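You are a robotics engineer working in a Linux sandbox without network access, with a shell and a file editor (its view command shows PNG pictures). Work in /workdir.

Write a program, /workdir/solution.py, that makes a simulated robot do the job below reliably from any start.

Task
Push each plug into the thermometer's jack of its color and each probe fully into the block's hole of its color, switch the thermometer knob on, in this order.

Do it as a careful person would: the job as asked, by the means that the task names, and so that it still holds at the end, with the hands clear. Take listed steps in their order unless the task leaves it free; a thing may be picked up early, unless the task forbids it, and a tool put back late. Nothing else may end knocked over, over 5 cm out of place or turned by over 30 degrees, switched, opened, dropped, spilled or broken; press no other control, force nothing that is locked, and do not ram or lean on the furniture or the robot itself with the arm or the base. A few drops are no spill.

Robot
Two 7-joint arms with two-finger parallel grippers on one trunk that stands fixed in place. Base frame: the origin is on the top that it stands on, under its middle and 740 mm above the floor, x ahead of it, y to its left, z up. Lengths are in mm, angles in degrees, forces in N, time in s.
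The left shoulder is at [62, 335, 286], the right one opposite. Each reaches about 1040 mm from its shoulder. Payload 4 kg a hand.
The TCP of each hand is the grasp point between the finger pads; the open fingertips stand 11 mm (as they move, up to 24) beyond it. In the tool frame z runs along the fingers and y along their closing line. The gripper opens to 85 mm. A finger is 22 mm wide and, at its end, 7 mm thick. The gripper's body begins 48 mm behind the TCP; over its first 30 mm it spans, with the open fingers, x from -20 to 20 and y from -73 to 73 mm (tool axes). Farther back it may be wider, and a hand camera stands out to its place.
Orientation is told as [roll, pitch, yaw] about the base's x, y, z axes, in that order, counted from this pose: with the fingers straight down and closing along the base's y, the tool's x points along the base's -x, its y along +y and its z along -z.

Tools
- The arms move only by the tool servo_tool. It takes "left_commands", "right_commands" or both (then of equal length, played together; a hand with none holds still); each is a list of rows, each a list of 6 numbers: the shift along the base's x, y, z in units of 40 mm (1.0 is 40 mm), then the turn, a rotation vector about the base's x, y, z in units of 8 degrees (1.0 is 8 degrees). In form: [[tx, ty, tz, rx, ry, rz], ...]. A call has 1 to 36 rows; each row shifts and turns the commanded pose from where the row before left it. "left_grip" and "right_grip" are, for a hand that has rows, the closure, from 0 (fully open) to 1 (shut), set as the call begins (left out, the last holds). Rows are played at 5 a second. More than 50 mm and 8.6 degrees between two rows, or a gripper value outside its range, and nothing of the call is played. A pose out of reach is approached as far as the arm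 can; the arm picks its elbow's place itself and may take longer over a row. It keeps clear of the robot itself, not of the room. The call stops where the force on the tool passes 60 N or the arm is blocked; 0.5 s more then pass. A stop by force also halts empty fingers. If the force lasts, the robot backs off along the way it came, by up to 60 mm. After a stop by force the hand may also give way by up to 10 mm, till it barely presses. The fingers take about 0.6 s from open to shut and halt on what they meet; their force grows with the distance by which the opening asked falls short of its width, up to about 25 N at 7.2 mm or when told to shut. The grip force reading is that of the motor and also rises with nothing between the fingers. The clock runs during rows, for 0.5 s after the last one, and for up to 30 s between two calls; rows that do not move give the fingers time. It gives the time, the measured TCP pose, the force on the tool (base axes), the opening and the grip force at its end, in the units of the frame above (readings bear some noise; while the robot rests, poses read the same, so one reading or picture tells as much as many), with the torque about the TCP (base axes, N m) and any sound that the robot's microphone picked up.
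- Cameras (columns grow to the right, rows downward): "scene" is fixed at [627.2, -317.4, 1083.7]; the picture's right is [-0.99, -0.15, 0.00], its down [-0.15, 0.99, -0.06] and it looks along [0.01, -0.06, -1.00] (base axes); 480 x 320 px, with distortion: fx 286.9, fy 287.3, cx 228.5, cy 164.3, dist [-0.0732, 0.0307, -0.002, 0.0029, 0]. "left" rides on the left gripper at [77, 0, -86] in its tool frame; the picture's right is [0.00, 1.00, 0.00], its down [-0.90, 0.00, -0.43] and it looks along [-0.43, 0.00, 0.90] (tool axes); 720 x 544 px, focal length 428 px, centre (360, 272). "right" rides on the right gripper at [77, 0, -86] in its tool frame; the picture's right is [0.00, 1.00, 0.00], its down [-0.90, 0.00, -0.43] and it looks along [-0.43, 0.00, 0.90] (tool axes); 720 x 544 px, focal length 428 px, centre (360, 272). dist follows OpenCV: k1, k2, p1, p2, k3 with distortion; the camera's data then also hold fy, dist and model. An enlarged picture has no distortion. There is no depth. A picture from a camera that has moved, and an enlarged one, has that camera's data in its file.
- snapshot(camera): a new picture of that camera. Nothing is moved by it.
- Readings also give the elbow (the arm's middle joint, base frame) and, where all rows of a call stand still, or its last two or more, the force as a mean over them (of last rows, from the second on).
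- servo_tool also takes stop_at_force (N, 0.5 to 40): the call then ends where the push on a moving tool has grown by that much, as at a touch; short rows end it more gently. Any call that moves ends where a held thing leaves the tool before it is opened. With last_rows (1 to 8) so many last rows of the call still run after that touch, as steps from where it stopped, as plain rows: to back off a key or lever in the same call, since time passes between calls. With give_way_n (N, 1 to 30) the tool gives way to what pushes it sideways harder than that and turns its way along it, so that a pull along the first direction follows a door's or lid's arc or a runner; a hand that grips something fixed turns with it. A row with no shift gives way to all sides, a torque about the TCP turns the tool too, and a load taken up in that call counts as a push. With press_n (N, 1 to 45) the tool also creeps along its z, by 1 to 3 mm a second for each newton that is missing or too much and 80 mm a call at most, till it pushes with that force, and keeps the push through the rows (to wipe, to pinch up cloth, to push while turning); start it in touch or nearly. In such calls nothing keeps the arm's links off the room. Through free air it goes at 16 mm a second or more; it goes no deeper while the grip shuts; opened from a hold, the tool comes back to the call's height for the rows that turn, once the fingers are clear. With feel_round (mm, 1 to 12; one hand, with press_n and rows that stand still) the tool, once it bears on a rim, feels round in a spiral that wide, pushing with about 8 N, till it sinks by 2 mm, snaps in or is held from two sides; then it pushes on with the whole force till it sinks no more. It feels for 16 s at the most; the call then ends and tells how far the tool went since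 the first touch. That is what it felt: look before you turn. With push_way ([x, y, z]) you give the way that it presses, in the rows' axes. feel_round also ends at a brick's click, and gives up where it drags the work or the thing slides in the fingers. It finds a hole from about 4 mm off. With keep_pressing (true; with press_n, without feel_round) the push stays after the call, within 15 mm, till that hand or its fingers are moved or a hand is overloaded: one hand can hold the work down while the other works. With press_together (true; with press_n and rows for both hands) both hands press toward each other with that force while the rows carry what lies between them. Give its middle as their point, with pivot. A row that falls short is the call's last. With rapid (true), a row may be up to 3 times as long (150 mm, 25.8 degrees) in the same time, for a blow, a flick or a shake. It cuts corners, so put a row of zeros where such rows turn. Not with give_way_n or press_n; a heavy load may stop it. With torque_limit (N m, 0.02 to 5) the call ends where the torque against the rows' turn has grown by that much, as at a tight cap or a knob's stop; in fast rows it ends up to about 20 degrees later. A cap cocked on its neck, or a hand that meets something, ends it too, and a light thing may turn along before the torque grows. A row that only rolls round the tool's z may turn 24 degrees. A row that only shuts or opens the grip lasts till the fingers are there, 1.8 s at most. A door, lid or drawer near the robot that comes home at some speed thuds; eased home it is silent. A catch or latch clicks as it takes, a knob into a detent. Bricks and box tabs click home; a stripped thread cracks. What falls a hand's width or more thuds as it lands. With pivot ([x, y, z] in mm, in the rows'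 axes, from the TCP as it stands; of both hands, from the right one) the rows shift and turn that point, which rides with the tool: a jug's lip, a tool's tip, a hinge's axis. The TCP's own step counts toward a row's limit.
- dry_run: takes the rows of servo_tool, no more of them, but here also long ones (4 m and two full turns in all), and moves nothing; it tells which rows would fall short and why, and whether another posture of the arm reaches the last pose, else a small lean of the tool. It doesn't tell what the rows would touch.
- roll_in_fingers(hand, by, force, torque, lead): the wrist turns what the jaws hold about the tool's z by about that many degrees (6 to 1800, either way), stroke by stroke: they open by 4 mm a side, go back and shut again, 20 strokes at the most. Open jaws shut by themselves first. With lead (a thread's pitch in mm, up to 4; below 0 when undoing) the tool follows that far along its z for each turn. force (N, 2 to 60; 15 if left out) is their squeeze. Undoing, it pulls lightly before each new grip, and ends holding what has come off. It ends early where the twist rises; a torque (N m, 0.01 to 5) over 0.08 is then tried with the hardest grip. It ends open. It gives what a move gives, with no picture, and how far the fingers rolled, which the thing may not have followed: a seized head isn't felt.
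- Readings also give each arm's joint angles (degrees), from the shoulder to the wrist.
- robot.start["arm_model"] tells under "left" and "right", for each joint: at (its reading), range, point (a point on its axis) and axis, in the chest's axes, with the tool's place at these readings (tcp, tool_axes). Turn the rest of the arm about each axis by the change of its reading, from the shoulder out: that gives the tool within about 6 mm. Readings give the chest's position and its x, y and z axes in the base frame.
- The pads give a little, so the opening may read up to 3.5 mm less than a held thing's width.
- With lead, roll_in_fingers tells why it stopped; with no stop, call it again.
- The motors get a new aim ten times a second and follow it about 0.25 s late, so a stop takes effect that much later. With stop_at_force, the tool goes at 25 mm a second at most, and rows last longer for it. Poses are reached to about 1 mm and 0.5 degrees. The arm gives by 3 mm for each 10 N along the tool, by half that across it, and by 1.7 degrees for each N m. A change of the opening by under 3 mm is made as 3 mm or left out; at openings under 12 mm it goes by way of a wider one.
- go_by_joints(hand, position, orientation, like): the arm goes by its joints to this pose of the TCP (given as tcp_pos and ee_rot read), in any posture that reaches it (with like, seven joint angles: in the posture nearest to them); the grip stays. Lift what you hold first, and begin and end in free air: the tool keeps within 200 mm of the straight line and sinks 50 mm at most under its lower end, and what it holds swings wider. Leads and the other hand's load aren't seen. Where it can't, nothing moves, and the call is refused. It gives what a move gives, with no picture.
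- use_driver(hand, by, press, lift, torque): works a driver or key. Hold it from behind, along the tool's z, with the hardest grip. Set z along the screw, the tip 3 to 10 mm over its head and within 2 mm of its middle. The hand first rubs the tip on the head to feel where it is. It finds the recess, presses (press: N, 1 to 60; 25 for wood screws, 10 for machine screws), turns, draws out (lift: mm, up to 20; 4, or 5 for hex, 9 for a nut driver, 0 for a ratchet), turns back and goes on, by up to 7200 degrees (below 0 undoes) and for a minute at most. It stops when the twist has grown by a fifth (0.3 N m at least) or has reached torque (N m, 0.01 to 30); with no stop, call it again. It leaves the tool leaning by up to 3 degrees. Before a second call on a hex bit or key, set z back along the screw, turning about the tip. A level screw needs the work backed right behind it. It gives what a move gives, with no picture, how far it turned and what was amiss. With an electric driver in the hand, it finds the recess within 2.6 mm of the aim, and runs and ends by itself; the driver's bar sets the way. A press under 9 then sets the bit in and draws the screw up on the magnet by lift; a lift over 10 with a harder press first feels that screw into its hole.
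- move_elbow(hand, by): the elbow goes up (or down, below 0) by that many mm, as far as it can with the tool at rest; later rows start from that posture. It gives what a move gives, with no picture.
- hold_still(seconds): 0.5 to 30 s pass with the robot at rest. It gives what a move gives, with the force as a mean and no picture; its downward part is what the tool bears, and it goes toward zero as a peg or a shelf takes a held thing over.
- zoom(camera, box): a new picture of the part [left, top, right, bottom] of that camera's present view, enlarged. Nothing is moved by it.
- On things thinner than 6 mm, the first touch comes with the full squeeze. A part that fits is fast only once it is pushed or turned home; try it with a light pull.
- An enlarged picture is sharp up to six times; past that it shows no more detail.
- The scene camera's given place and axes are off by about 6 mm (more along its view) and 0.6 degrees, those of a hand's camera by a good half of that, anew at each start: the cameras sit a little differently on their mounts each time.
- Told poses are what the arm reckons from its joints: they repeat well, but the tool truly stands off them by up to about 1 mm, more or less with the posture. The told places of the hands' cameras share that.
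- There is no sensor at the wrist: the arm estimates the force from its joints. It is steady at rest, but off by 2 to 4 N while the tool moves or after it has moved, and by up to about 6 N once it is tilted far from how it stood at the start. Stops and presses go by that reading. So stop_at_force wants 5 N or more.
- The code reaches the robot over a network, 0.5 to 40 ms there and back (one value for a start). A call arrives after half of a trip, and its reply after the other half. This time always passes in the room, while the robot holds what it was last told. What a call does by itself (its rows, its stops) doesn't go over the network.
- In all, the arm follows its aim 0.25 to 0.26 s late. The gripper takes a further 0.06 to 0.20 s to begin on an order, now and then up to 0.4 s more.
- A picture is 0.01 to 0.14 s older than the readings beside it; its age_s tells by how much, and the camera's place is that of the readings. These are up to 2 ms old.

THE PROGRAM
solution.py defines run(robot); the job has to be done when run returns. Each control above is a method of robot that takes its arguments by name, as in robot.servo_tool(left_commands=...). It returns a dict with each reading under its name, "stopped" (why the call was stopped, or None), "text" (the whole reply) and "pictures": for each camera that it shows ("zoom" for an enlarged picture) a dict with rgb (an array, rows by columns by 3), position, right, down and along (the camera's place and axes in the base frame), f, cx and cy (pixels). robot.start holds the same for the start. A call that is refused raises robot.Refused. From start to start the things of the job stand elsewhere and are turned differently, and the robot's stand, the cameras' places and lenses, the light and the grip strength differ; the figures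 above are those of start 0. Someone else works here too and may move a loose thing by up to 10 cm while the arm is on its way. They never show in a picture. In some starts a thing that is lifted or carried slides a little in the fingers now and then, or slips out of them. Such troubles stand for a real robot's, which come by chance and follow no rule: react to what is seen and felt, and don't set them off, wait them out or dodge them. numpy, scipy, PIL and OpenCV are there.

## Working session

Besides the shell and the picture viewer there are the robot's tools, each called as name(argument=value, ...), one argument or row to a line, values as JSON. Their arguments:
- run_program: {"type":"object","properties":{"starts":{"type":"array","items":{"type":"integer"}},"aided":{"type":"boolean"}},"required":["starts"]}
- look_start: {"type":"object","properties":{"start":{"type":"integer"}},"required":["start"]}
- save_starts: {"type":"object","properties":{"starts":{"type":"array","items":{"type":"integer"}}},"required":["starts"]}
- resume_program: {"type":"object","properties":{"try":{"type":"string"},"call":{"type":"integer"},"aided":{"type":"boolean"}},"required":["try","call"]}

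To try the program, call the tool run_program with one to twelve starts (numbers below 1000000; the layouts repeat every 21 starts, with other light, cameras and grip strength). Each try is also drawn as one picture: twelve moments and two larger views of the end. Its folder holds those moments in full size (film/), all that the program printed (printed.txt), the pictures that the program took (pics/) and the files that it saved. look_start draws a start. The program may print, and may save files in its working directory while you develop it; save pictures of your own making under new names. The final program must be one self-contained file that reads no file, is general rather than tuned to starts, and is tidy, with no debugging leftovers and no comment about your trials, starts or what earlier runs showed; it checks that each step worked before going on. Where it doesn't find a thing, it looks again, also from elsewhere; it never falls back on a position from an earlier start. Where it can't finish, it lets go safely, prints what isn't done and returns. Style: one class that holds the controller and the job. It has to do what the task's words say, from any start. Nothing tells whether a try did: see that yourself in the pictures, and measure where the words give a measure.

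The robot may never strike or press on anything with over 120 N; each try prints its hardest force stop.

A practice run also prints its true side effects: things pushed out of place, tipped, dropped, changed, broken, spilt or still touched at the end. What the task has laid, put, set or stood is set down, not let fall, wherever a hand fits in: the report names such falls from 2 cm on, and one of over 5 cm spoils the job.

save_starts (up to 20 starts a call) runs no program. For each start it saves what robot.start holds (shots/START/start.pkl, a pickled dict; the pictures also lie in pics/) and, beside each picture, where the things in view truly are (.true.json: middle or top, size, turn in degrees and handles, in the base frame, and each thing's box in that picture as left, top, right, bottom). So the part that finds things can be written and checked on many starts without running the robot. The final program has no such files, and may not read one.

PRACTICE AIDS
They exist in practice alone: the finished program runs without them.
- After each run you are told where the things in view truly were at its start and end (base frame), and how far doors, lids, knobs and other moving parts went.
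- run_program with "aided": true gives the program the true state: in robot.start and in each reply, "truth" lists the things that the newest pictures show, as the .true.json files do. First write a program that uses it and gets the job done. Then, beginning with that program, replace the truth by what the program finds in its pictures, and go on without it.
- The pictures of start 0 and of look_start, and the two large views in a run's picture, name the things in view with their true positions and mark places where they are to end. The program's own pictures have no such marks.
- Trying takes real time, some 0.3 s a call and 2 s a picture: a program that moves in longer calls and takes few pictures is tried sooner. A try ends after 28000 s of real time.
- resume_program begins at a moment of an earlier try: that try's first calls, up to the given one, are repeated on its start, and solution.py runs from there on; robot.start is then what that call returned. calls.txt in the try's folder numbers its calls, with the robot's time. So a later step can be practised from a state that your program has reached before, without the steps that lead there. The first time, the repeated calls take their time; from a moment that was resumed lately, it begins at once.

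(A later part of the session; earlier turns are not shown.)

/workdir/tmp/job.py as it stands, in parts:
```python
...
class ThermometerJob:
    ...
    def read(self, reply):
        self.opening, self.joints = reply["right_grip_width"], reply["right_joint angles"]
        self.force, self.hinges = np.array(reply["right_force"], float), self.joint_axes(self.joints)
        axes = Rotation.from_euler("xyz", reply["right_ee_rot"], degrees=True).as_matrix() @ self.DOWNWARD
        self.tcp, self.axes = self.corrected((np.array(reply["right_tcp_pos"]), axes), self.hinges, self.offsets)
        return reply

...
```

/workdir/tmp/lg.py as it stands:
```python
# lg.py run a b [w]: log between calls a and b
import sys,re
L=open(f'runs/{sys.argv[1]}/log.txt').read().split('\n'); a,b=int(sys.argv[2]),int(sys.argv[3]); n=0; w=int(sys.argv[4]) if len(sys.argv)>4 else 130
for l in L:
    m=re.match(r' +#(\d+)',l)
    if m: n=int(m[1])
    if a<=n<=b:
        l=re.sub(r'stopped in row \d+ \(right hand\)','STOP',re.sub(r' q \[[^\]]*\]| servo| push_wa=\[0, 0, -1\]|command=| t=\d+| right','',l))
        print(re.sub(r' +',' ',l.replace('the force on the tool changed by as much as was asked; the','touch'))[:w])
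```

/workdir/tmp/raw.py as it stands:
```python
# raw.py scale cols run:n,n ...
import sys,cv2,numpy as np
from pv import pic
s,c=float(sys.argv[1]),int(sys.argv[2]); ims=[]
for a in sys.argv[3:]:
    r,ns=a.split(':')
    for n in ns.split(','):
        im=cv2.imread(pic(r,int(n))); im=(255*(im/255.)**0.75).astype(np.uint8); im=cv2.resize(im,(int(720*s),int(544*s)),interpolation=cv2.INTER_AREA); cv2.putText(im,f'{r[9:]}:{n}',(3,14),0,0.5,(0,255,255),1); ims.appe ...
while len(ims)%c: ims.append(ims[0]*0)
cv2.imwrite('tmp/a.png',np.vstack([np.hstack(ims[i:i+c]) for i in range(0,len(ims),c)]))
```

View /workdir/tmp/a.png

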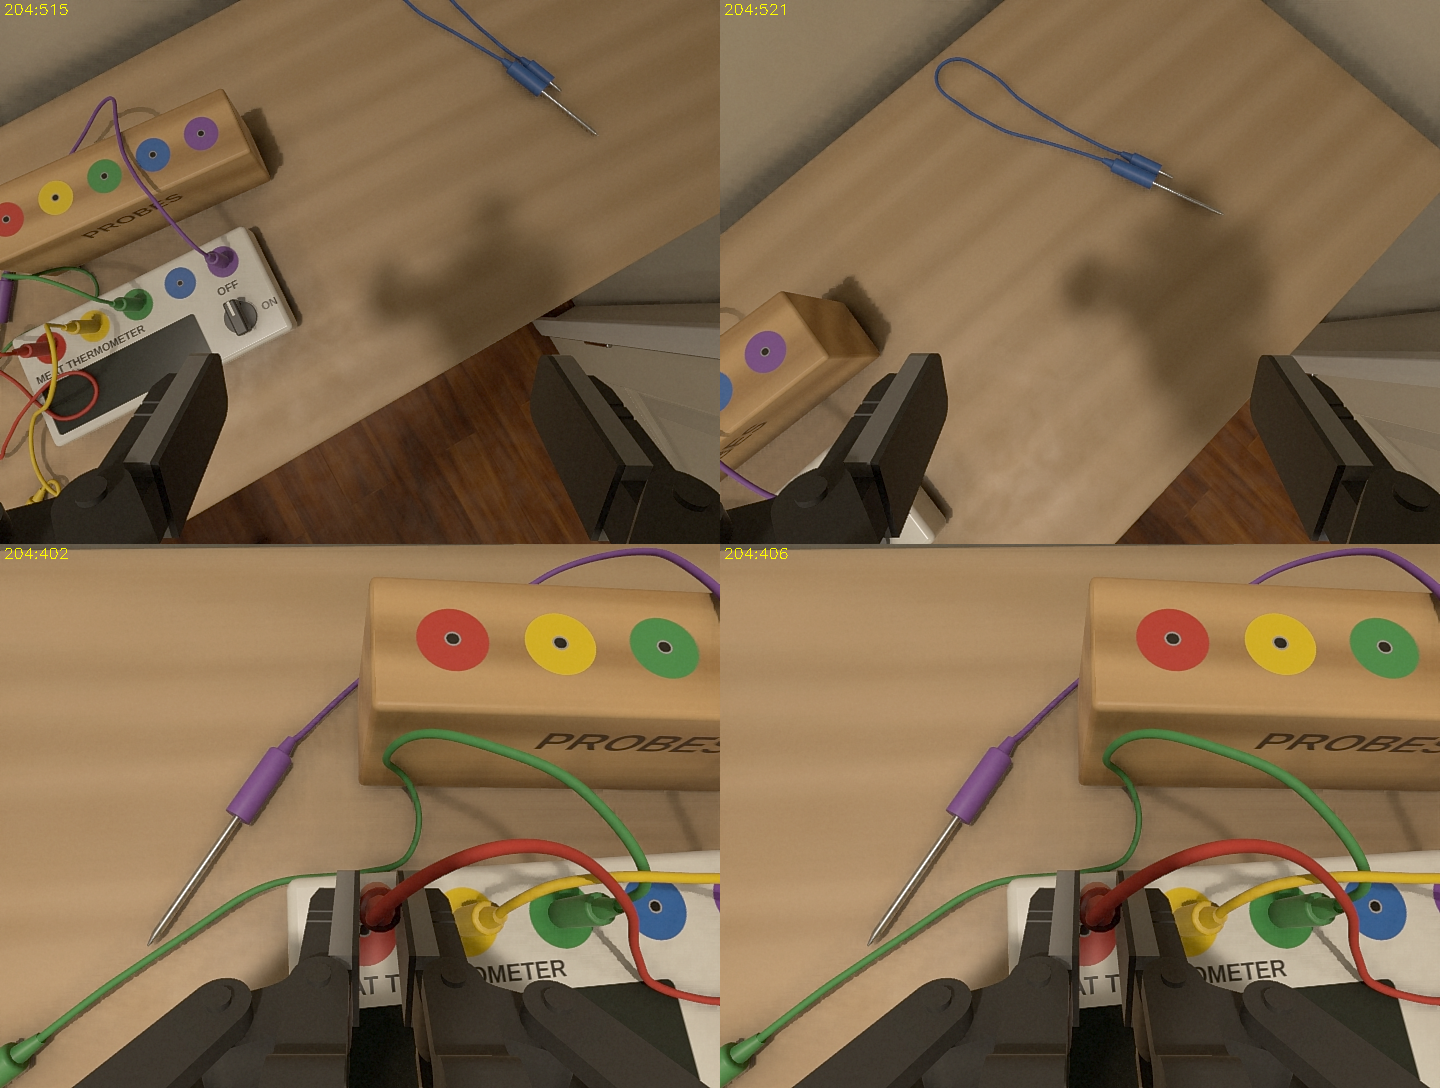

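```bash
cd /workdir && grep -n "    def " src/c_see.py && sed -n '/def view_of/,/def find_rack/p' src/c_see.py && sed -n '/def outside/,/def fit_held/p' src/c_see.py && sed -n '/def cords_near/,$p' src/c_see.py
```

```text
3:    def view_of(self, picture):
34:    def finger_reach(opening):
38:    def mounted(self, view, mount, offsets):
44:    def project(view, points):
48:    def sample(self, view, image, points):
53:    def plane_grid(self, centre, half, step=1.0, yaw=0.0):
60:    def on_level(origin, rays, height):
65:    def find_rack(self, view, kind, near, half, known=None):
93:    def disc_middles(self, view, rack):
118:    def disc_errors(self, origin, axes, discs, top, pose):
122:    def refine_rack(self, view, rack):
134:    def calibrate(self, views):
142:        def errors(x):
152:    def find_table(self, view, rack):
169:    def outside(self, origin, rays, part, pin=False):
185:    def patch(self, view, part, margin, racks_hide):
202:    def fit_outline(self, views, shape, spread):
213:            def cover(patch, part):
217:            def errors(x):
235:    def fit_lying(self, views, part, free):
239:        def shape(x):
247:    def fit_anyhow(self, views, part):
260:    def within(self, rack, points, margin=0.0):
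267:    def seated_part(self, colour, kind):
271:    def find_parts(self, view, colour, limit=0.25):
308:    def fit_held(self, first, second, hole):
338:        def shape(x):
343:        def errors(x, soft, keep):
366:    def find_hole(self, view, colour, near, reach):
372:        def mean(image, zone):
380:    def find_point(self, view, part):
395:    def standing_out(self, view, colour, kind):
412:    def arch_side(self, view):
420:    def cords_near(self, view, colour, hole, inner, outer):
428:    def area(self, view, colours, middle, across, along):
435:    def crosses(self, view, colour, others, middle):
    def view_of(self, picture):
        """A picture with its camera, a soft mask for each colour and the fingers' shadow."""
        rgb = cv2.GaussianBlur(picture["rgb"].astype(np.float32), (0, 0), 0.7) + 6
        red, blue = np.log(rgb[..., 0] / rgb[..., 1]), np.log(rgb[..., 2] / rgb[..., 1])
        wood = np.clip((0.35 * red - 0.6 * blue) / 0.4825, 0, 1)
        vivid = np.hypot(red - 0.35 * wood, blue + 0.6 * wood)
        hue = np.degrees(np.arctan2(blue + 0.3, red - 0.2))
        masks = {name: np.clip((vivid / level - 0.3) / 0.7, 0, 1)
                 * (np.abs(self.wrap(hue - middle)) < width)
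                 for name, (middle, width, level) in self.COLOURS.items()}
        rows, columns = np.indices(red.shape) + 0.5
        rays = self.unit(np.dstack([columns - picture["cx"], rows - picture["cy"],
                                    np.full(red.shape, picture["f"])]))
        told = np.stack([picture[name] for name in ("right", "down", "along")], 1)
        view = Record(rgb=np.sqrt(rgb), shade=np.log(rgb.mean(2)), masks=masks, rays=rays,
                      f=picture["f"], middle=np.array([picture["cx"], picture["cy"]]) - 0.5,
                      told=(np.array(picture["position"]), told), hinges=self.hinges,
                      tool=(self.tcp, self.axes))
        view.origin, view.axes = self.mounted(view, self.mount, self.offsets)
        in_tool = rays @ (self.axes.T @ view.axes).T
        origin = (view.origin - self.tcp) @ self.axes
        hidden = np.zeros(red.shape, bool)
        for face in (12.0, 4.0, -4.0, -12.0):
            reach = (face - origin[0]) / np.minimum(in_tool[..., 0], -1e-3)
            y, z = (origin[k] + reach * in_tool[..., k] for k in (1, 2))
            beside, behind = np.abs(y) - self.opening / 2, self.finger_reach(self.opening) - z
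            hidden |= (behind > -1) & (beside > -0.7) & ((beside < 17) | (behind > 32 + face))
        view.open = (~hidden).astype(np.float32)
        return view

    @staticmethod
    def finger_reach(opening):
        """How far the fingertips stand beyond the TCP."""
        return float(np.interp(opening, [12, 34, 60, 85], [24, 23.3, 19, 11]))

    def mounted(self, view, mount, offsets):
        """The camera's place and axes, corrected for the joints and for how it sits on its mount."""
        origin, axes = self.corrected(view.told, view.hinges, offsets)
        return origin + axes @ mount[:3], axes @ Rotation.from_rotvec(mount[3:], degrees=True).as_matrix()

    @staticmethod
    def project(view, points):
        local = (points - view.origin) @ view.axes
        return view.f * local[..., :2] / np.maximum(local[..., 2:], 1.0) + view.middle

    def sample(self, view, image, points):
        """The image's values at a two-dimensional array of points in the room."""
        pixels = np.clip(self.project(view, points), -9, 9999).astype(np.float32)
        return cv2.remap(image, pixels[..., 0], pixels[..., 1], cv2.INTER_LINEAR)

    def plane_grid(self, centre, half, step=1.0, yaw=0.0):
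        """A level square of points; columns run along `yaw` and rows to its left."""
        span = np.arange(-half, half + step / 2, step)
        return (centre + span[None, :, None] * self.heading(yaw)
                + span[:, None, None] * self.heading(yaw + 90))

    @staticmethod
    def on_level(origin, rays, height):
        return origin + rays * ((height - origin[2]) / np.minimum(rays[..., 2:], -1e-3))

    # ------------------------------------------------------------------ thermometer and block

    def find_rack(self, view, kind, near, half, known=None):
    def outside(self, origin, rays, part, pin=False):
        """How far each ray passes outside a part's coloured outline, or that of its pin."""
        size = self.PARTS[part.kind]
        offset, cos = origin - part.centre, rays @ part.axis
        sin = np.sqrt(np.maximum(1 - cos ** 2, 1e-6))
        across = np.abs(rays @ np.cross(part.axis, offset)) / sin
        along = (offset @ part.axis - cos * (rays @ offset)) / sin
        end, wide = size.half, 0.65 * size.radius
        pieces = [(self.POINT - end - size.pin, -end, 2.0), (1.2 - end - size.pin, -end, 0.5)] if pin else [
            (-end, end, size.radius), (end, end + 3, wide), (end + 3, end + 6, wide / 2 + 1.2),
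            (end + 6, end + 10, 2.5), (end + 10, end + 14, 1.6)]
        return np.min([np.maximum(across - radius,
                                  np.abs(along - (low + high) / 2 * sin) - (high - low) / 2 * sin
                                  - np.abs(cos) * np.sqrt(np.maximum(radius ** 2 - across ** 2, 0)))
                       for low, high, radius in pieces], 0)

    def patch(self, view, part, margin, racks_hide):
        """The pixels round a part that nothing hides: their rays and colour values."""
        distance = np.linalg.norm(part.centre - view.origin)
        x, y = self.project(view, part.centre).astype(int)
        half, stride = int((40 + margin) * 1.5 * view.f / distance), max(1, int(0.6 * view.f / distance))
        window = np.s_[max(y - half, 0):max(y + half, 0):stride, max(x - half, 0):max(x + half, 0):stride]
        rays = view.rays[window].reshape(-1, 3) @ view.axes.T
        values = view.masks[part.colour][window].ravel()
        others = sum(mask[window] for name, mask in view.masks.items() if name != part.colour)
        keep = ((view.open[window] - others).ravel() > 0.6) & (self.outside(view.origin, rays, part) < margin)
        for rack in self.racks.values():
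            on_top = self.on_level(view.origin, rays, rack.top)
            keep &= np.linalg.norm(on_top - self.socket(rack, part.colour), axis=1) > self.DISC_RADIUS + 1
            if racks_hide and part.centre[2] < rack.top:
                keep &= ~self.within(rack, on_top) | (values > 0.5)
        return Record(origin=view.origin, rays=rays[keep], pixel=distance / view.f, stride=stride, values=values[keep])

    def fit_outline(self, views, shape, spread):
        """Fits shape(x), a part, to its colour in the views; x stays within about `spread` of 0.

        The part comes back with its misfit (0 is perfect), the share of it that was in view and
        the share of it in which its colour was missing. Given several views, it may be partly
        hidden behind a rack.
        """
        x, several = np.zeros(len(spread)), len(views) > 1
        for blur in (1.5, 0.0):
            patches = [self.patch(view, shape(x), 3 + 3 * blur, several) for view in views]

            def cover(patch, part):
                gap = self.outside(patch.origin, patch.rays, part) + self.THINNING.get(part.colour, 0) * patch.pixel
                return 0.5 - 0.5 * np.tanh(gap / (2 * max(blur, 0.55 * patch.pixel)))

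            def errors(x):
                part = shape(x)
                return np.concatenate([(cover(p, part) - p.values) * p.pixel * p.stride for p in patches]
                                      + [0.5 * x / spread])

            x = least_squares(errors, x, max_nfev=20, xtol=1e-3, ftol=1e-4, method="lm").x
        part = shape(x)
        patches = [self.patch(view, part, 5, several) for view in views]
        models = [cover(patch, part) for patch in patches]
        areas = [model.sum() * (patch.pixel * patch.stride) ** 2 for model, patch in zip(models, patches)]
        telling = [(model, patch.values) for model, patch, area in zip(models, patches, areas) if area >= max(areas) / 3]
        part.misfit = max(float(np.sum((model - values) ** 2) + 1) / (model.sum() + 1) for model, values in telling)
        part.missing = max(float(model @ (1 - values) + 1) / (model.sum() + 1) for model, values in telling)
        half = self.PARTS[part.kind].half
        line = part.centre + np.linspace(-half - 3, half + 14, 12)[None, :, None] * part.axis
        part.seen = min(float(self.sample(view, view.open, line).mean()) for view in views)
        return part

    def fit_lying(self, views, part, free):
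        """Refines a part's pose; its height and slope are `free` only with two views or more."""
        yaw, slope = self.bearing(part.axis), np.degrees(np.arcsin(part.axis[2]))

        def shape(x):
            rise = np.radians(slope + x[4])
            return Record(colour=part.colour, kind=part.kind, centre=part.centre + x[:3],
                          axis=self.heading(yaw + x[3]) * np.cos(rise) + UP * np.sin(rise))

        spread = np.array([20, 20, 10, 40, 20] if free else [20, 20, 0.05, 40, 0.1])
        return self.fit_outline(views, shape, spread)

    def fit_anyhow(self, views, part):
        """A part fitted to several views: lying as given, or else raised and sloping."""
        flat, guesses = self.fit_lying(views, part, False), [part]
        if flat.misfit > 0.3:
            ray = (views[0].origin - part.centre) / (views[0].origin - part.centre)[2]
            guesses += [Record(colour=part.colour, kind=part.kind, centre=part.centre + rise * ray,
                               axis=self.unit(self.heading(self.bearing(part.axis)) + slope * UP))
                        for rise, slope in product((-15, 0, 15, 30, 50, 70, 90), (-0.6, 0, 0.6))]
        size = self.PARTS[part.kind]
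        raised = [fit for fit in (self.fit_lying(views, guess, True) for guess in guesses)
                  if fit.centre[2] > size.radius + size.half * abs(fit.axis[2]) - 2 and fit.misfit < flat.misfit - 0.04]
        return min([flat] + raised, key=lambda fit: fit.misfit)

    def within(self, rack, points, margin=0.0):
        """Whether points lie over a rack."""
        offset = points - rack.centre
        behind = offset @ self.heading(rack.yaw + 90)
        return ((np.abs(offset @ self.heading(rack.yaw)) < self.RACK_HALF + margin)
                & (behind > -rack.front - margin) & (behind < rack.back + margin))

    def seated_part(self, colour, kind):
        centre = self.socket(self.racks[kind], colour) + self.PARTS[kind].half * UP
        return Record(colour=colour, kind=kind, centre=centre, axis=UP)

    def find_parts(self, view, colour, limit=0.25):
        """The plugs and probes of a colour that lie loose in the view and fit within a limit,
        best fit first."""
        rays = view.rays @ view.axes.T
        mask = (view.masks[colour] * view.open > 0.45) & (rays[..., 2] < -0.25)
        for kind, rack in self.racks.items():
            on_top = self.on_level(view.origin, rays[mask], rack.top)
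            loose = np.linalg.norm(on_top - self.socket(rack, colour), axis=1) > self.DISC_RADIUS + 2
            if (colour, kind) in self.seated:
                loose &= self.outside(view.origin, rays[mask], self.seated_part(colour, kind)) > 2.5
            mask[mask] = loose
        mask = cv2.morphologyEx(mask.astype(np.uint8), cv2.MORPH_CLOSE, np.ones((3, 3), np.uint8))
        pixel = (view.origin[2] - 6) / np.maximum(-rays[..., 2], 0.25) / view.f
        width = cv2.distanceTransform(mask, cv2.DIST_L2, 5) * pixel
        count, labels = cv2.connectedComponents((width > 3.9).astype(np.uint8))
        found = []
        for label in range(1, count):
            blob = rays[labels == label]
            floor = 0.0
            for rack in self.racks.values():
                if self.within(rack, self.on_level(view.origin, blob.mean(0), rack.top + 6)):
                    floor = rack.top
            points = self.on_level(view.origin, blob, floor + 6.5)
            centre = points.mean(0)
            inward = (centre - self.table.front) @ self.table.inward
            if (len(points) < 8 or width[labels == label].max() > 11
                    or not -15 < inward < self.TABLE_DEPTH + 15 or np.ptp(points, axis=0).max() > 80):
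                continue
            axis = np.linalg.eigh(np.cov(points.T))[1][:, 2]
            guesses = [Record(colour=colour, kind=kind, axis=self.heading(self.bearing(axis) + flip),
                              centre=np.array([*centre[:2], floor + size.radius]))
                       for (kind, size), flip in product(self.PARTS.items(), (0, 180))
                       if (colour, kind) not in self.seated]
            fits = [self.fit_lying([view], guess, False) for guess in guesses]
            found += sorted((fit for fit in fits if fit.seen > 0.95), key=lambda fit: fit.misfit)[:1]
        return sorted((part for part in found if part.misfit < limit), key=lambda part: part.misfit)

    def fit_held(self, first, second, hole):
    def cords_near(self, view, colour, hole, inner, outer):
        """The colours of other leads that show between two distances from a hole."""
        grid = self.plane_grid(hole + 1.5 * UP, outer + 0.5, 0.5)
        distance = np.linalg.norm(grid - hole, axis=2)
        ring = grid[(inner <= distance) & (distance < outer)][None]
        return {name for name, mask in view.masks.items()
                if name != colour and np.sum(self.sample(view, mask * view.open, ring) > 0.7) > 30}

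    def area(self, view, colours, middle, across, along):
        """How many square mm one of some leads covers at most of a rectangle, given by its half sides."""
        steps = [np.linspace(-side, side, round(2 * np.linalg.norm(side))) for side in (across, along)]
        shown = (self.sample(view, view.masks[colour], middle + steps[0][:, None] + steps[1]) > 0.5 for colour in colours)
        # A cord's blurred edge can pass for another colour, so thin fringes are left out.
        return max(int(cv2.morphologyEx(np.uint8(mask), cv2.MORPH_OPEN, np.ones((2, 2))).sum()) for mask in shown)

    def crosses(self, view, colour, others, middle):
        """Whether one of some other leads reaches into the loop in which a loose lead lies."""
        grid = self.plane_grid(middle * (1, 1, 0) + 3 * UP, 140)
        rays = self.unit(grid - view.origin)
        bare = ~np.any([self.within(rack, self.on_level(view.origin, rays, rack.top), 3)
                        for rack in self.racks.values()], 0)
        shown = (bare & (self.sample(view, view.masks[name] * view.open, grid) > 0.55) for name in (colour, *others))
        own, *foreign = (cv2.morphologyEx(np.uint8(mask), cv2.MORPH_OPEN, np.ones((2, 2))) for mask in shown)
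        if not own.any():
            return False
        loop = cv2.fillConvexPoly(np.zeros_like(own), cv2.convexHull(cv2.findNonZero(own)), 1)
        inside, beside = cv2.erode(loop, np.ones((9, 9))), cv2.dilate(own, np.ones((9, 9)))
        return any(min(np.sum(inside & other), np.sum(beside & other)) > 20 for other in foreign)
```

```bash
cd /workdir && cat tmp/rp.py | head -80; cat tmp/mk.py; cat src/x_one.py src/x_film.py; cat src/z_dev.py
```

```text
import sys,pickle,json,glob,re; sys.path.insert(0,'/workdir/tmp')
from job import *
from pv import pic
np.set_printoptions(precision=1,suppress=True,linewidth=200)
U=np.array([1,-1,0])/2**.5;V=np.array([1,1,0])/2**.5
def uv(p): p=np.asarray(p,float); return np.array([p@U,p@V,p[2]])
def xy(u,v,z): return U*u+V*v+UP*z
class _R: Refused=KeyError; start=pickle.load(open('/workdir/shots/0/start.pkl','rb'))
import functools
@functools.lru_cache(None)
def joints(run):
    Q={};q=None
    for l in open(f'runs/{run}/log.txt'):
        m=re.search(r' q \[([^]]*)\]',l)
        if m: q=np.array(m[1].split(),float)
        m=re.match(r' +#(\d+) (snap|zoom)',l)
        if m: Q[int(m[1])]=q
    return Q
def states(run): return sorted(int(f.split('_')[-1][:-4]) for f in glob.glob(f'runs/{run}/state_*.pkl'))
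def at(run,n,j=None):
    j=j or ThermometerJob(_R)
    s=pickle.load(open(f'runs/{run}/state_{int(n):03d}.pkl','rb')); vars(j).update(s)
    if 'hinges' not in s: j.joints=joints(run)[int(n)]; j.hinges=j.joint_axes(j.joints)
    f=pic(run,n); d=json.load(open(f[:-4]+'.json')); d={k:(np.array(v,float) if isinstance(v,list) else v) for k,v in d.items()}
    d['rgb']=cv2.imread(f)[:,:,::-1].copy(); v=j.view_of(d); v.raw=d['rgb']
    return j,v
def fmt(x): return '<%s %s %s hd=%.0f sl=%.1f m=%.2f>'%(x.colour,x.kind,uv(x.centre),ThermometerJob.wrap(ThermometerJob.bearing(x.axis)+45),np.degrees(np.arcsin(np.clip(x.axis[2],-1,1))),getattr(x,'misfit',0))
def tru(j,colour,kind):
    t=j.truth.get(colour+' '+kind); return t and 'truth %s hd=%.0f tilt=%s'%(uv(t['centre']),t['yaw']+135,t.get('tilt'))
def mid(p): return uv(p.centre-p.axis*(2 if p.kind=='plug' else 30))
BGR=dict(red=(0,0,255),yellow=(0,255,255),green=(0,255,0),blue=(255,120,0),purple=(255,0,200))
def show(j,v,parts=(),box=None,scale=1,mask=False):
    im=(255*(v.raw[:,:,::-1]/255.)**0.8).astype(np.uint8)
    if mask: im=np.clip(sum(v.masks[k][...,None]*np.array(BGR[k]) for k in BGR)+(1-v.open[...,None])*60,0,255).astype(np.uint8)
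    x0,y0,x1,y1=box or (0,0,720,544)
    im=cv2.resize(im[y0:y1,x0:x1],None,fx=scale,fy=scale,interpolation=cv2.INTER_CUBIC)
    rays=(v.rays[y0:y1,x0:x1]@v.axes.T).reshape(-1,3)
    for p in parts:
        for pin in(False,True):
            d=cv2.resize(j.outside(v.origin,rays,p,pin).reshape(y1-y0,x1-x0),im.shape[1::-1])
            cv2.drawContours(im,cv2.findContours((d<0).astype(np.uint8),cv2.RETR_LIST,cv2.CHAIN_APPROX_NONE)[0],-1,(255,255,0) if pin else (255,255,255),1)
    return im
def out(ims,cols=None):
    cols=cols or len(ims); ims=list(ims)
    while len(ims)%cols: ims.append(ims[0]*0)
    cv2.imwrite('tmp/a.png',np.vstack([np.hstack(ims[i:i+cols]) for i in range(0,len(ims),cols)]))
def picks(run):
    L=open(f'runs/{run}/log.txt').read().split('\n')
    for i,l in enumerate(L):
        m=re.match(r'> pick \(<(\w+) (\w+).*<view (\d+)>,<grip (\S+) (\S+) (\S+)',l)
        if m:
            n=[re.match(r' +#(\d+) snap',k) for k in L[i+1:i+8]]; n=[k for k in n if k]
            if n: yield m[1],m[2],int(m[3]),int(n[0][1]),tuple(map(int,m.groups()[3:]))
# mk.py run state_n "held or None" "code": dev build that resumes with that state
import sys,pickle,os,glob
sys.argv[2]=max(k for k in (int(f.split('_')[-1][:-4]) for f in glob.glob(f'runs/{sys.argv[1]}/state_*.pkl')) if k<=int(sys.argv[2])); print('state',sys.argv[2])
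s=pickle.load(open(f'runs/{sys.argv[1]}/state_{int(sys.argv[2]):03d}.pkl','rb')); s={k:s[k] for k in('mount','offsets','racks','seated','table','span','from_right','home','sources','slants') if k in s}
os.system('./build.sh x_one.py >/dev/null'); open('solution.py','a').write(f'\nSTATE={pickle.dumps(s)!r}\nHELD={sys.argv[3]}\nCODE={sys.argv[4]!r}\n')

def _one(self):
    import pickle
    vars(self).update({k:v for k,v in pickle.loads(STATE).items() if k in('mount','offsets','racks','seated','table','span','from_right','home','sources','slants')})
    if HELD:
        self.held=self.in_tool(self.seated_part(*HELD),(self.tcp,self.axes)); self.held_width=2*self.PARTS[HELD[1]].radius; self.seated.discard(HELD); self.snapped=True
        self.upward=self.unit(UP*0+[-0.54,0,-0.84]); hole=self.socket(self.racks[HELD[1]],HELD[0])
    exec(CODE,{**globals(),**locals()})
ThermometerJob.run=_one

_lift0,_travel0,_row0=ThermometerJob.lift_clear,ThermometerJob.travel,ThermometerJob.check_row
def _lift(self,c):
    self._film=True
    try: _lift0(self,c)
    finally: self._film=False
def _travel(self,*a):
    _travel0(self,*a)
    if getattr(self,'_film',0) and self.held: self.robot.snapshot(camera='scene')
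ThermometerJob.lift_clear,ThermometerJob.travel=_lift,_travel

_run0=ThermometerJob.run
def _run(self):
    _run0(self); self.look_at(self.table_point(0,230),330,10)
ThermometerJob.run=_run


# ---------------- dev wrapper
import time, functools, traceback, pickle
np.set_printoptions(precision=1, suppress=True, linewidth=220)
_U=np.array([1,-1,0])/2**.5;_V=np.array([1,1,0])/2**.5
def _uv(p): p=np.asarray(p,float); return np.array([p@_U,p@_V,p[2]])
_f=open('log.txt','w')
def LOG(*a): print(*a,file=_f,flush=True)
def _fmt(x):
    if isinstance(x,Record):
        d=vars(x)
        if 'axis' in d: return '<%s %s c=%s hd=%.0f sl=%.0f%s>'%(x.colour,x.kind,_uv(x.centre),ThermometerJob.wrap(ThermometerJob.bearing(x.axis)+45),np.degrees(np.arcsin(np.clip(x.axis[2],-1,1))),' m=%.2f'%x.misfit if 'misfit' in d else '')
        if 'lean' in d: return '<grip %d %d %d r%d cost %.0f>'%(x.lean,x.twist,x.slide,x.roll,d.get('cost',-1))
        if 'rays' in d: return '<view %s>'%d.get('n')
        if 'order' in d: return '<rack %s %s %.1f>'%(x.kind,_uv(x.centre),x.yaw+45)
    if isinstance(x,(tuple,list)): return '('+','.join(map(_fmt,x))+')'
    if isinstance(x,np.ndarray) and x.shape==(3,): return str(_uv(x))
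    if isinstance(x,float): return '%.2f'%x
    return str(x)
class _Robot:
    def __init__(s,r): s.r=r; s.n=0; s.start=r.start; s.Refused=r.Refused; s.truth={}
    def __getattr__(s,name):
        def call(**k):
            s.n+=1
            try: out=getattr(s.r,name)(**k)
            except s.r.Refused as e: LOG('    #%d REFUSED'%s.n,name,str(e)[:160]); raise
            for t in out.get('truth') or []: s.truth[t['name']]=t
            if 'right_tcp_pos' in out:
                kk={a:(len(b) if 'commands' in a else round(b,2) if isinstance(b,float) else b) for a,b in k.items()}
                LOG('    #%d t=%.0f'%(s.n,out['t']),name[:5],*['%s=%s'%(a.replace('right_','')[:7],b) for a,b in kk.items()],_uv(out['right_tcp_pos']),'q',np.round(out['right_joint angles']).astype(int),'F',_uv(out.get('right_mean force',out['right_force'])),'w',out['right_grip_width'],(out['stopped'] or '')[:90],*[l for l in out['text'].split('\n') if 'heard' in l])
            else: LOG('    #%d'%s.n,name,k.get('camera'))
            return out
        return call
def _wrap(name):
    f=getattr(ThermometerJob,name)
    @functools.wraps(f)
    def g(self,*a,**k):
        if name in _ENTER: LOG('>',name,_fmt(a))
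        try: r=f(self,*a,**k)
        except ThermometerJob.Setback as e:
            if not hasattr(e,'logged'): LOG('!!',name,e); e.logged=1
            raise
        if name in('look','look_closely'):
            r.n=self.robot.n; self._last=r.tool; LOG('  held',_fmt(self.held and self.in_room(self.held,r.tool))) if name!='look' else 0
            pickle.dump(dict(tcp=self.tcp,axes=self.axes,opening=self.opening,mount=self.mount,offsets=self.offsets,joints=self.joints,hinges=self.hinges,held=self.held,racks=dict(self.racks),seated=set(self.seated),home=set(self.home),sources=dict(self.sources),slants=dict(self.slants),table=self.table,span=self.span,from_right=set(self.from_right),loose=dict(self.loose),truth=dict(self.robot.truth)),open('state_%03d.pkl'%r.n,'wb'))
        elif name in _EXIT:
            LOG('<',name,_fmt(r))
            p=r[0] if name=='inspect' else r
            if isinstance(p,Record) and hasattr(p,'axis'):
                t=self.robot.truth.get(p.colour+' '+p.kind)
                if t: LOG('  truth',_uv(t['centre']),'hd',t['yaw']+135,'tilt',t.get('tilt'),'err',_uv(p.centre-p.axis*(2 if p.kind=='plug' else 30)-t['centre']))
        if name=='touch_top':
            p=self.in_room(self.held,(self.tcp,self.axes)); h=self.held; tc=self._last[0]+self._last[1]@h.centre; ax=self._last[1]@h.axis
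            t=self.robot.truth.get(p.colour+' '+p.kind)
            if t: LOG('  touched err',_uv(tc-ax*(2 if p.kind=='plug' else 30)-t['centre']))
        if name=='survey': LOG('mount',self.mount,self.offsets.round(2).tolist(),_fmt(list(self.racks.values())),self.table.yaw)
        if name=='sweep': LOG('loose',_fmt(list(self.loose.values())))
        return r
    setattr(ThermometerJob,name,g)
_ENTER="make_room haul_in lift_clear survey examine park let_go push_on_end turn_part grip_standing take_out check_row clear_socket sweep brush draw_out inspect hover pick lay_down seat install switch_on tow go_home".split()
_EXIT='make_room snagged entangled arch_side draw_out inspect examine push_on_end find_point choose_grip fit_held calibrate find_hole cords_near standing_out find_knob enter hover lead_order'.split()
for _n in set(_ENTER+_EXIT+['look','look_closely','touch_top']):
    if hasattr(ThermometerJob,_n): _wrap(_n)
def run(robot):
    t=time.time()
    try: ThermometerJob(_Robot(robot)).run()
    except Exception as e: print('ENDED',repr(e)[:80]); LOG(traceback.format_exc())
    print('real %.0f s'%(time.time()-t))
```

```bash
cd /workdir && export PYTHONPATH=$PYTHONPATH:tmp && cat > tmp/t130.py <<'EOF'
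import re,glob,numpy as np
for f in sorted(glob.glob('runs/0[3-5]*/log.txt')):
    L=open(f).read().split('\n')
    for i,l in enumerate(L):
        m=re.match(r'> lift_clear \((\w+)\)',l)
        if not m: continue
        c=m[1]; last=None; pr=None; first=None
        for k in L[i+1:i+90]:
            mm=re.match(r'> pick \(<%s probe c=\[([^]]*)\].*grip (\S+ \S+ \S+)'%c,k)
            if mm and not first: first=(np.array(mm[1].split(),float)[:2],mm[2])
            mm=re.match(r' +#\d+ t=.*?\[([^]]*)\] q',k)
            if mm and pr is None and not k.startswith('>'): cur=np.array(mm[1].split(),float)
            if k.startswith('> lay_down') and last is None: last=cur
            mm=re.match(r'> let_go \(<\w+ probe c=\[([^]]*)\]',k)
            if mm and pr is None: pr=np.array(mm[1].split(),float)
            mm=re.match(r'< inspect \(<%s plug c=\[([^]]*)\] hd=(\S+)'%c,k)
            if mm and pr is not None:
                p=np.array(mm[1].split(),float)
                print(f[5:17],c,'from',first,'lane u %.0f'%last[0],'plug du %.0f v %.0f hd %s'%(p[0]-last[0],p[1],mm[2]),'probe du %.0f v %.0f'%(pr[0]-last[0],pr[1])); break
            if k.startswith('> lift_clear'): break
EOF
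python tmp/t130.py
cat > tmp/t131.py <<'EOF'
import re,glob,numpy as np
for f in sorted(glob.glob('runs/0[3-5]*/log.txt')):
    L=open(f).read().split('\n')
    for i,l in enumerate(L):
        m=re.match(r'> turn_part \((.*)\)',l)
        if not m: continue
        R=[]
        for k in L[i+1:i+16]:
            mm=re.match(r' +#(\d+) t=.*?\[([^]]*)\] q.*F \[([^]]*)\] w (\S+)',k)
            if mm: R.append((int(mm[1]),np.array(mm[2].split(),float),np.array(mm[3].split(),float),float(mm[4]),k))
            if k.startswith('>') or 'snapshot' in k: break
        o=[j for j,r in enumerate(R) if 'grip=0.65' in r[4] and j>2]
        if o and o[0]+2<len(R):
            j=o[0]; print(f[5:17],R[0][0],m[1],'above %.1f open %.1f out %.1f wide %.1f'%(R[1][2][2],R[j][2][2],R[j+1][2][2],R[j+2][2][2]),'dz %.0f'%(R[j+1][1][2]-R[j][1][2]), '<<<' if R[j+1][2][2]-R[1][2][2]<-3.2 else '')
EOF
python tmp/t131.py > tmp/o.txt; wc -l tmp/o.txt; awk '{print $7, $9, $11, $13}' tmp/o.txt | head -0; grep '<<<' tmp/o.txt; grep -c probe tmp/o.txt; tail -30 tmp/o.txt
```

```text
040_start100 yellow from (array([899.2, 115.5]), '0 0 0') lane u 847 plug du -18 v 80 hd 58 probe du 52 v 116
040_start101 purple from (array([493.4, 115.8]), '20 0 0') lane u 547 plug du -23 v 178 hd 97 probe du -54 v 116
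040_start103 purple from (array([500.4, 165.6]), '20 0 0') lane u 445 plug du -51 v 119 hd 66 probe du 66 v 146
040_start121 yellow from (array([899.2, 116.3]), '0 0 0') lane u 847 plug du -6 v 83 hd 57 probe du 52 v 116
040_start121 red from (array([954.9, 152. ]), '-20 0 -9') lane u 988 plug du 6 v 197 hd 98 probe du -93 v 192
040_start86/ yellow from (array([852.8, 151.3]), '-20 0 -35') lane u 879 plug du 86 v 178 hd 114 probe du -26 v 151
040_start89/ red from (array([936.1, 144.9]), '-20 0 0') lane u 974 plug du 36 v 187 hd 106 probe du -38 v 145
040_start93/ red from (array([939.7, 236.3]), '-35 0 0') lane u 969 plug du 9 v 153 hd 86 probe du -29 v 236
040_start99/ yellow from (array([875. , 189.3]), '0 0 0') lane u 903 plug du 10 v 223 hd 105 probe du -28 v 189
042_start100 yellow from (array([899.3, 115.4]), '0 0 0') lane u 847 plug du -9 v 81 hd 57 probe du 52 v 115
042_start100 red from (array([966. , 150.4]), '-20 0 0') lane u 1022 plug du 31 v 155 hd 103 probe du -96 v 110
042_start101 purple from (array([493.5, 115.9]), '20 0 0') lane u 547 plug du -6 v 147 hd 99 probe du -53 v 116
042_start121 yellow from (array([899.6, 116. ]), '0 0 0') lane u 848 plug du 12 v 122 hd 47 probe du 52 v 116
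042_start121 red from (array([958.4, 154.4]), '-20 -15 0') lane u 1015 plug du -2 v 149 hd 100 probe du -116 v 194
042_start93/ red from (array([940.3, 236.3]), '-35 0 0') lane u 968 plug du 20 v 180 hd 92 probe du -27 v 236
042_start99/ yellow from (array([875.4, 189.3]), '0 0 0') lane u 904 plug du 20 v 218 hd 102 probe du -28 v 189
044_start128 yellow from (array([852.7, 150.2]), '-45 0 -35') lane u 881 plug du 12 v 165 hd 51 probe du -8 v 110
044_start131 red from (array([937.1, 145.7]), '-20 0 0') lane u 974 plug du 45 v 200 hd 120 probe du -87 v 106
044_start131 blue from (array([749.9,  56. ]), '0 0 -48') lane u 770 plug du 68 v 37 hd 158 probe du -20 v 56
044_start134 blue from (array([1035.1,  235.6]), '-45 -50 0') lane u 1001 plug du -7 v 58 hd 116 probe du -216 v 54
044_start141 yellow from (array([874.8, 189.6]), '0 0 0') lane u 903 plug du -69 v 81 hd 61 probe du -28 v 190
044_start145 purple from (array([499. , 165.1]), '20 0 0') lane u 542 plug du -14 v 68 hd 81 probe du -43 v 145
050_start204 yellow from (array([874.8, 188.6]), '0 0 0') lane u 903 plug du -14 v 64 hd 72 probe du -28 v 189
050_start204 red from (array([957.8, 327.9]), '-35 0 0') lane u 984 plug du 62 v 191 hd 91 probe du -26 v 328
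050_start205 yellow from (array([898.6, 116.4]), '0 0 0') lane u 846 plug du -12 v 126 hd 48 probe du 52 v 116
050_start205 red from (array([972. , 177.4]), '-20 165 9') lane u 1016 plug du 39 v 124 hd 108 probe du -64 v 217
050_start206 purple from (array([493.5, 115.4]), '20 0 0') lane u 546 plug du -35 v 168 hd 94 probe du -52 v 115
050_start208 purple from (array([499.4, 165.2]), '20 0 0') lane u 443 plug du -21 v 108 hd 78 probe du 66 v 145
050_start212 yellow from (array([852.7, 150.7]), '-20 0 -35') lane u 879 plug du -16 v 46 hd 74 probe du -17 v 111
050_start215 red from (array([937.1, 145.3]), '-20 0 0') lane u 973 plug du 39 v 185 hd 104 probe du -36 v 145
221 tmp/o.txt
032_start2/l 321 (yellow,plug),-80 above 1.9 open 0.4 out -2.0 wide -0.5 dz 80 <<<
032_start3/l 886 (green,probe),-80 above 1.7 open -0.0 out -1.8 wide -1.3 dz 80 <<<
037_start66/ 198 (purple,plug),-80 above 1.1 open 1.3 out -2.8 wide -2.6 dz 71 <<<
037_start72/ 909 (green,probe),80 above 1.8 open -0.7 out -2.1 wide 0.4 dz 70 <<<
044_start131 1009 (green,probe),80 above -0.7 open -1.6 out -8.9 wide -3.4 dz 64 <<<
050_start201 564 (purple,probe),80 above -0.6 open -1.7 out -5.8 wide -4.3 dz 62 <<<
178
044_start139 736 (green,probe),80 above 0.5 open 1.0 out 0.0 wide 0.4 dz 66 
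044_start140 604 (green,probe),80 above 1.1 open 1.1 out -0.6 wide -0.6 dz 67 
044_start140 747 (red,probe),-80 above -0.1 open 1.4 out 0.2 wide 0.9 dz 70 
044_start141 619 (purple,probe),80 above -0.6 open 0.3 out -0.5 wide -0.0 dz 69 
044_start141 691 (green,probe),80 above 0.0 open 0.4 out -1.0 wide -0.8 dz 70 
044_start141 834 (green,probe),80 above -1.7 open 0.2 out -1.5 wide -1.6 dz 70 
044_start141 846 (green,probe),80 above -0.8 open -0.8 out -2.4 wide -2.2 dz 70 
044_start141 939 (purple,probe),80 above -3.3 open 0.7 out -2.9 wide -2.2 dz 68 
044_start141 951 (purple,probe),80 above -1.9 open -0.1 out -0.9 wide -1.3 dz 69 
044_start145 623 (purple,probe),80 above -1.5 open 1.0 out -2.0 wide -1.1 dz 70 
050_start200 536 (purple,probe),80 above 0.1 open -0.2 out 0.7 wide 1.0 dz 65 
050_start200 668 (green,probe),80 above -0.2 open 0.6 out 0.6 wide 1.2 dz 67 
050_start200 680 (green,probe),80 above 1.6 open 1.8 out 0.4 wide 0.3 dz 70 
050_start201 564 (purple,probe),80 above -0.6 open -1.7 out -5.8 wide -4.3 dz 62 <<<
050_start202 682 (purple,probe),80 above -0.9 open -0.0 out -0.1 wide -1.2 dz 70 
050_start203 595 (green,probe),80 above 0.1 open 0.8 out -0.3 wide -0.3 dz 70 
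050_start203 686 (green,probe),80 above 0.3 open 1.0 out -1.1 wide -0.8 dz 66 
050_start203 698 (green,probe),80 above -0.1 open 1.9 out -0.6 wide 0.9 dz 71 
050_start205 670 (purple,probe),80 above -1.5 open -0.7 out -2.4 wide -2.9 dz 69 
050_start206 567 (purple,probe),80 above -0.8 open -0.7 out -1.1 wide -0.5 dz 68 
050_start206 631 (green,probe),80 above 0.4 open 0.8 out -1.6 wide -1.5 dz 70 
050_start207 545 (purple,probe),80 above 1.2 open 0.5 out 2.1 wide 2.0 dz 70 
050_start207 557 (purple,probe),80 above 1.3 open 2.7 out 0.3 wide -0.6 dz 70 
050_start208 238 (purple,plug),-80 above 0.7 open 1.0 out 1.0 wide 1.4 dz 68 
050_start208 250 (purple,plug),-80 above 1.0 open 1.4 out 0.9 wide 0.9 dz 70 
050_start209 646 (green,probe),80 above -0.4 open -1.7 out -2.0 wide -2.0 dz 70 
050_start209 902 (yellow,probe),80 above -2.1 open -0.4 out -1.1 wide -1.1 dz 71 
050_start215 689 (green,probe),80 above -0.1 open 0.9 out 0.0 wide 0.6 dz 70 
050_start215 757 (green,probe),80 above -0.7 open -0.3 out -0.1 wide 0.3 dz 68 
050_start215 769 (green,probe),80 above -0.5 open 0.7 out -3.0 wide -2.3 dz 71 
```

```bash
cd /workdir && export PYTHONPATH=$PYTHONPATH:tmp && python tmp/mk.py 050_start201 563 None "
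start=self.tcp,self.axes
self.look()
self.shift(-70*self.axes[:,2]); self.look()
self.move(start); self.look()
spot=self.tcp+self.axes@self.PADS
back=self.turn(UP,-80)@self.axes
self.move((spot-back@self.PADS,back),about=self.PADS); self.look()
self.shift(-70*self.axes[:,2]); self.look()
self.look_down_on(('blue','probe'))
"
```

```text
state 563
```

resume_program(
  try="050_start201",
  call=571,
  aided=true,
)

```text
start 201: the program ran to its end; ended at 1001 s after 12 calls; force stops 0; side effects: none; picture: runs/051_start201/film.png
truly, at the start (base frame, mm): red lead middle [871.0, -473.0, 2.0]; red plug middle [806.0, -582.0, 6.0], turned -41.0 degrees; red probe middle [750.0, -579.0, 7.0], turned -41.0 degrees; yellow lead middle [812.0, -416.0, 2.0]; yellow plug middle [744.0, -523.0, 6.0], turned -41.0 degrees; yellow probe middle [690.0, -520.0, 7.0], turned -41.0 degrees; green lead middle [528.0, -69.0, 2.0]; green plug middle [464.0, -178.0, 6.0], turned -40.0 degrees; green probe middle [409.0, -176.0, 7.0], turned -40.0 degrees; blue lead middle [1015.0, -497.0, 2.0]; blue plug middle [950.0, -603.0, 6.0], turned -72.0 degrees; blue probe middle [904.0, -572.0, 7.0], turned -72.0 degrees; purple lead middle [566.0, -141.0, 2.0]; purple plug middle [507.0, -253.0, 6.0], turned -37.0 degrees; purple probe middle [453.0, -254.0, 7.0], turned -37.0 degrees; thermometer knob middle [649.0, -449.0, 43.0], turned to 0.0 degrees (shut 0.0, open 90.0)
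truly, at the end (base frame, mm): red lead middle [499.0, -273.0, 44.0]; red plug middle [577.0, -283.0, 46.0], turned -48.0 degrees; red probe middle [384.0, -260.0, 7.0], turned 65.0 degrees; yellow lead middle [605.0, -402.0, 50.0]; yellow plug middle [603.0, -315.0, 46.0], turned -66.0 degrees; yellow probe middle [447.0, -413.0, 7.0], turned -86.0 degrees; green lead middle [656.0, -253.0, 100.0]; green plug middle [630.0, -348.0, 46.0], turned -36.0 degrees; green probe middle [709.0, -295.0, 70.0], turned -104.0 degrees; blue lead middle [718.0, -446.0, 37.0]; blue plug middle [656.0, -380.0, 46.0], turned -68.0 degrees; blue probe middle [716.0, -634.0, 7.0], turned 11.0 degrees; purple lead middle [686.0, -332.0, 113.0]; purple plug middle [683.0, -413.0, 46.0], turned -41.0 degrees; purple probe middle [760.0, -361.0, 71.0], turned -86.0 degrees; thermometer knob middle [639.0, -441.0, 43.0], turned to 0.0 degrees (shut 0.0, open 90.0)
truly, parts that move: thermometer knob turns from 0 (shut) to 90 (open) degrees: 0 at the start, 0 to 0 on the way, 0 at the end
real 19 s
```

```bash
cd /workdir && export PYTHONPATH=$PYTHONPATH:tmp && python tmp/lg.py 051_start201 0 30; python tmp/raw.py 1 3 051_start201:1,3,5,7,9,12
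```

```text
 #1 snapshot
 #2 4 [806.3 289. 183.8] F [-1.3 -0.8 -8.2] w 30.5 
 #3 snapshot
 #4 4 [810. 303.1 124. ] F [ 1.1 -2.6 -0.9] w 30.5 
 #5 snapshot
 #6 11 [810.1 304.6 124.9] F [ 2.5 -2. -0.7] w 30.5 
 #7 snapshot
 #8 4 [794.9 306.2 192.8] F [ 0.4 -1.8 0.6] w 30.5 
 #9 snapshot
 #10 3 grip=0.0 [795.2 305.9 192.4] F [-0.9 -1.4 1.3] w 84.7 
 #11 17 [767.6 253.2 216.4] F [ 1.1 -2.1 0.5] w 84.7 
 #12 snapshot
```

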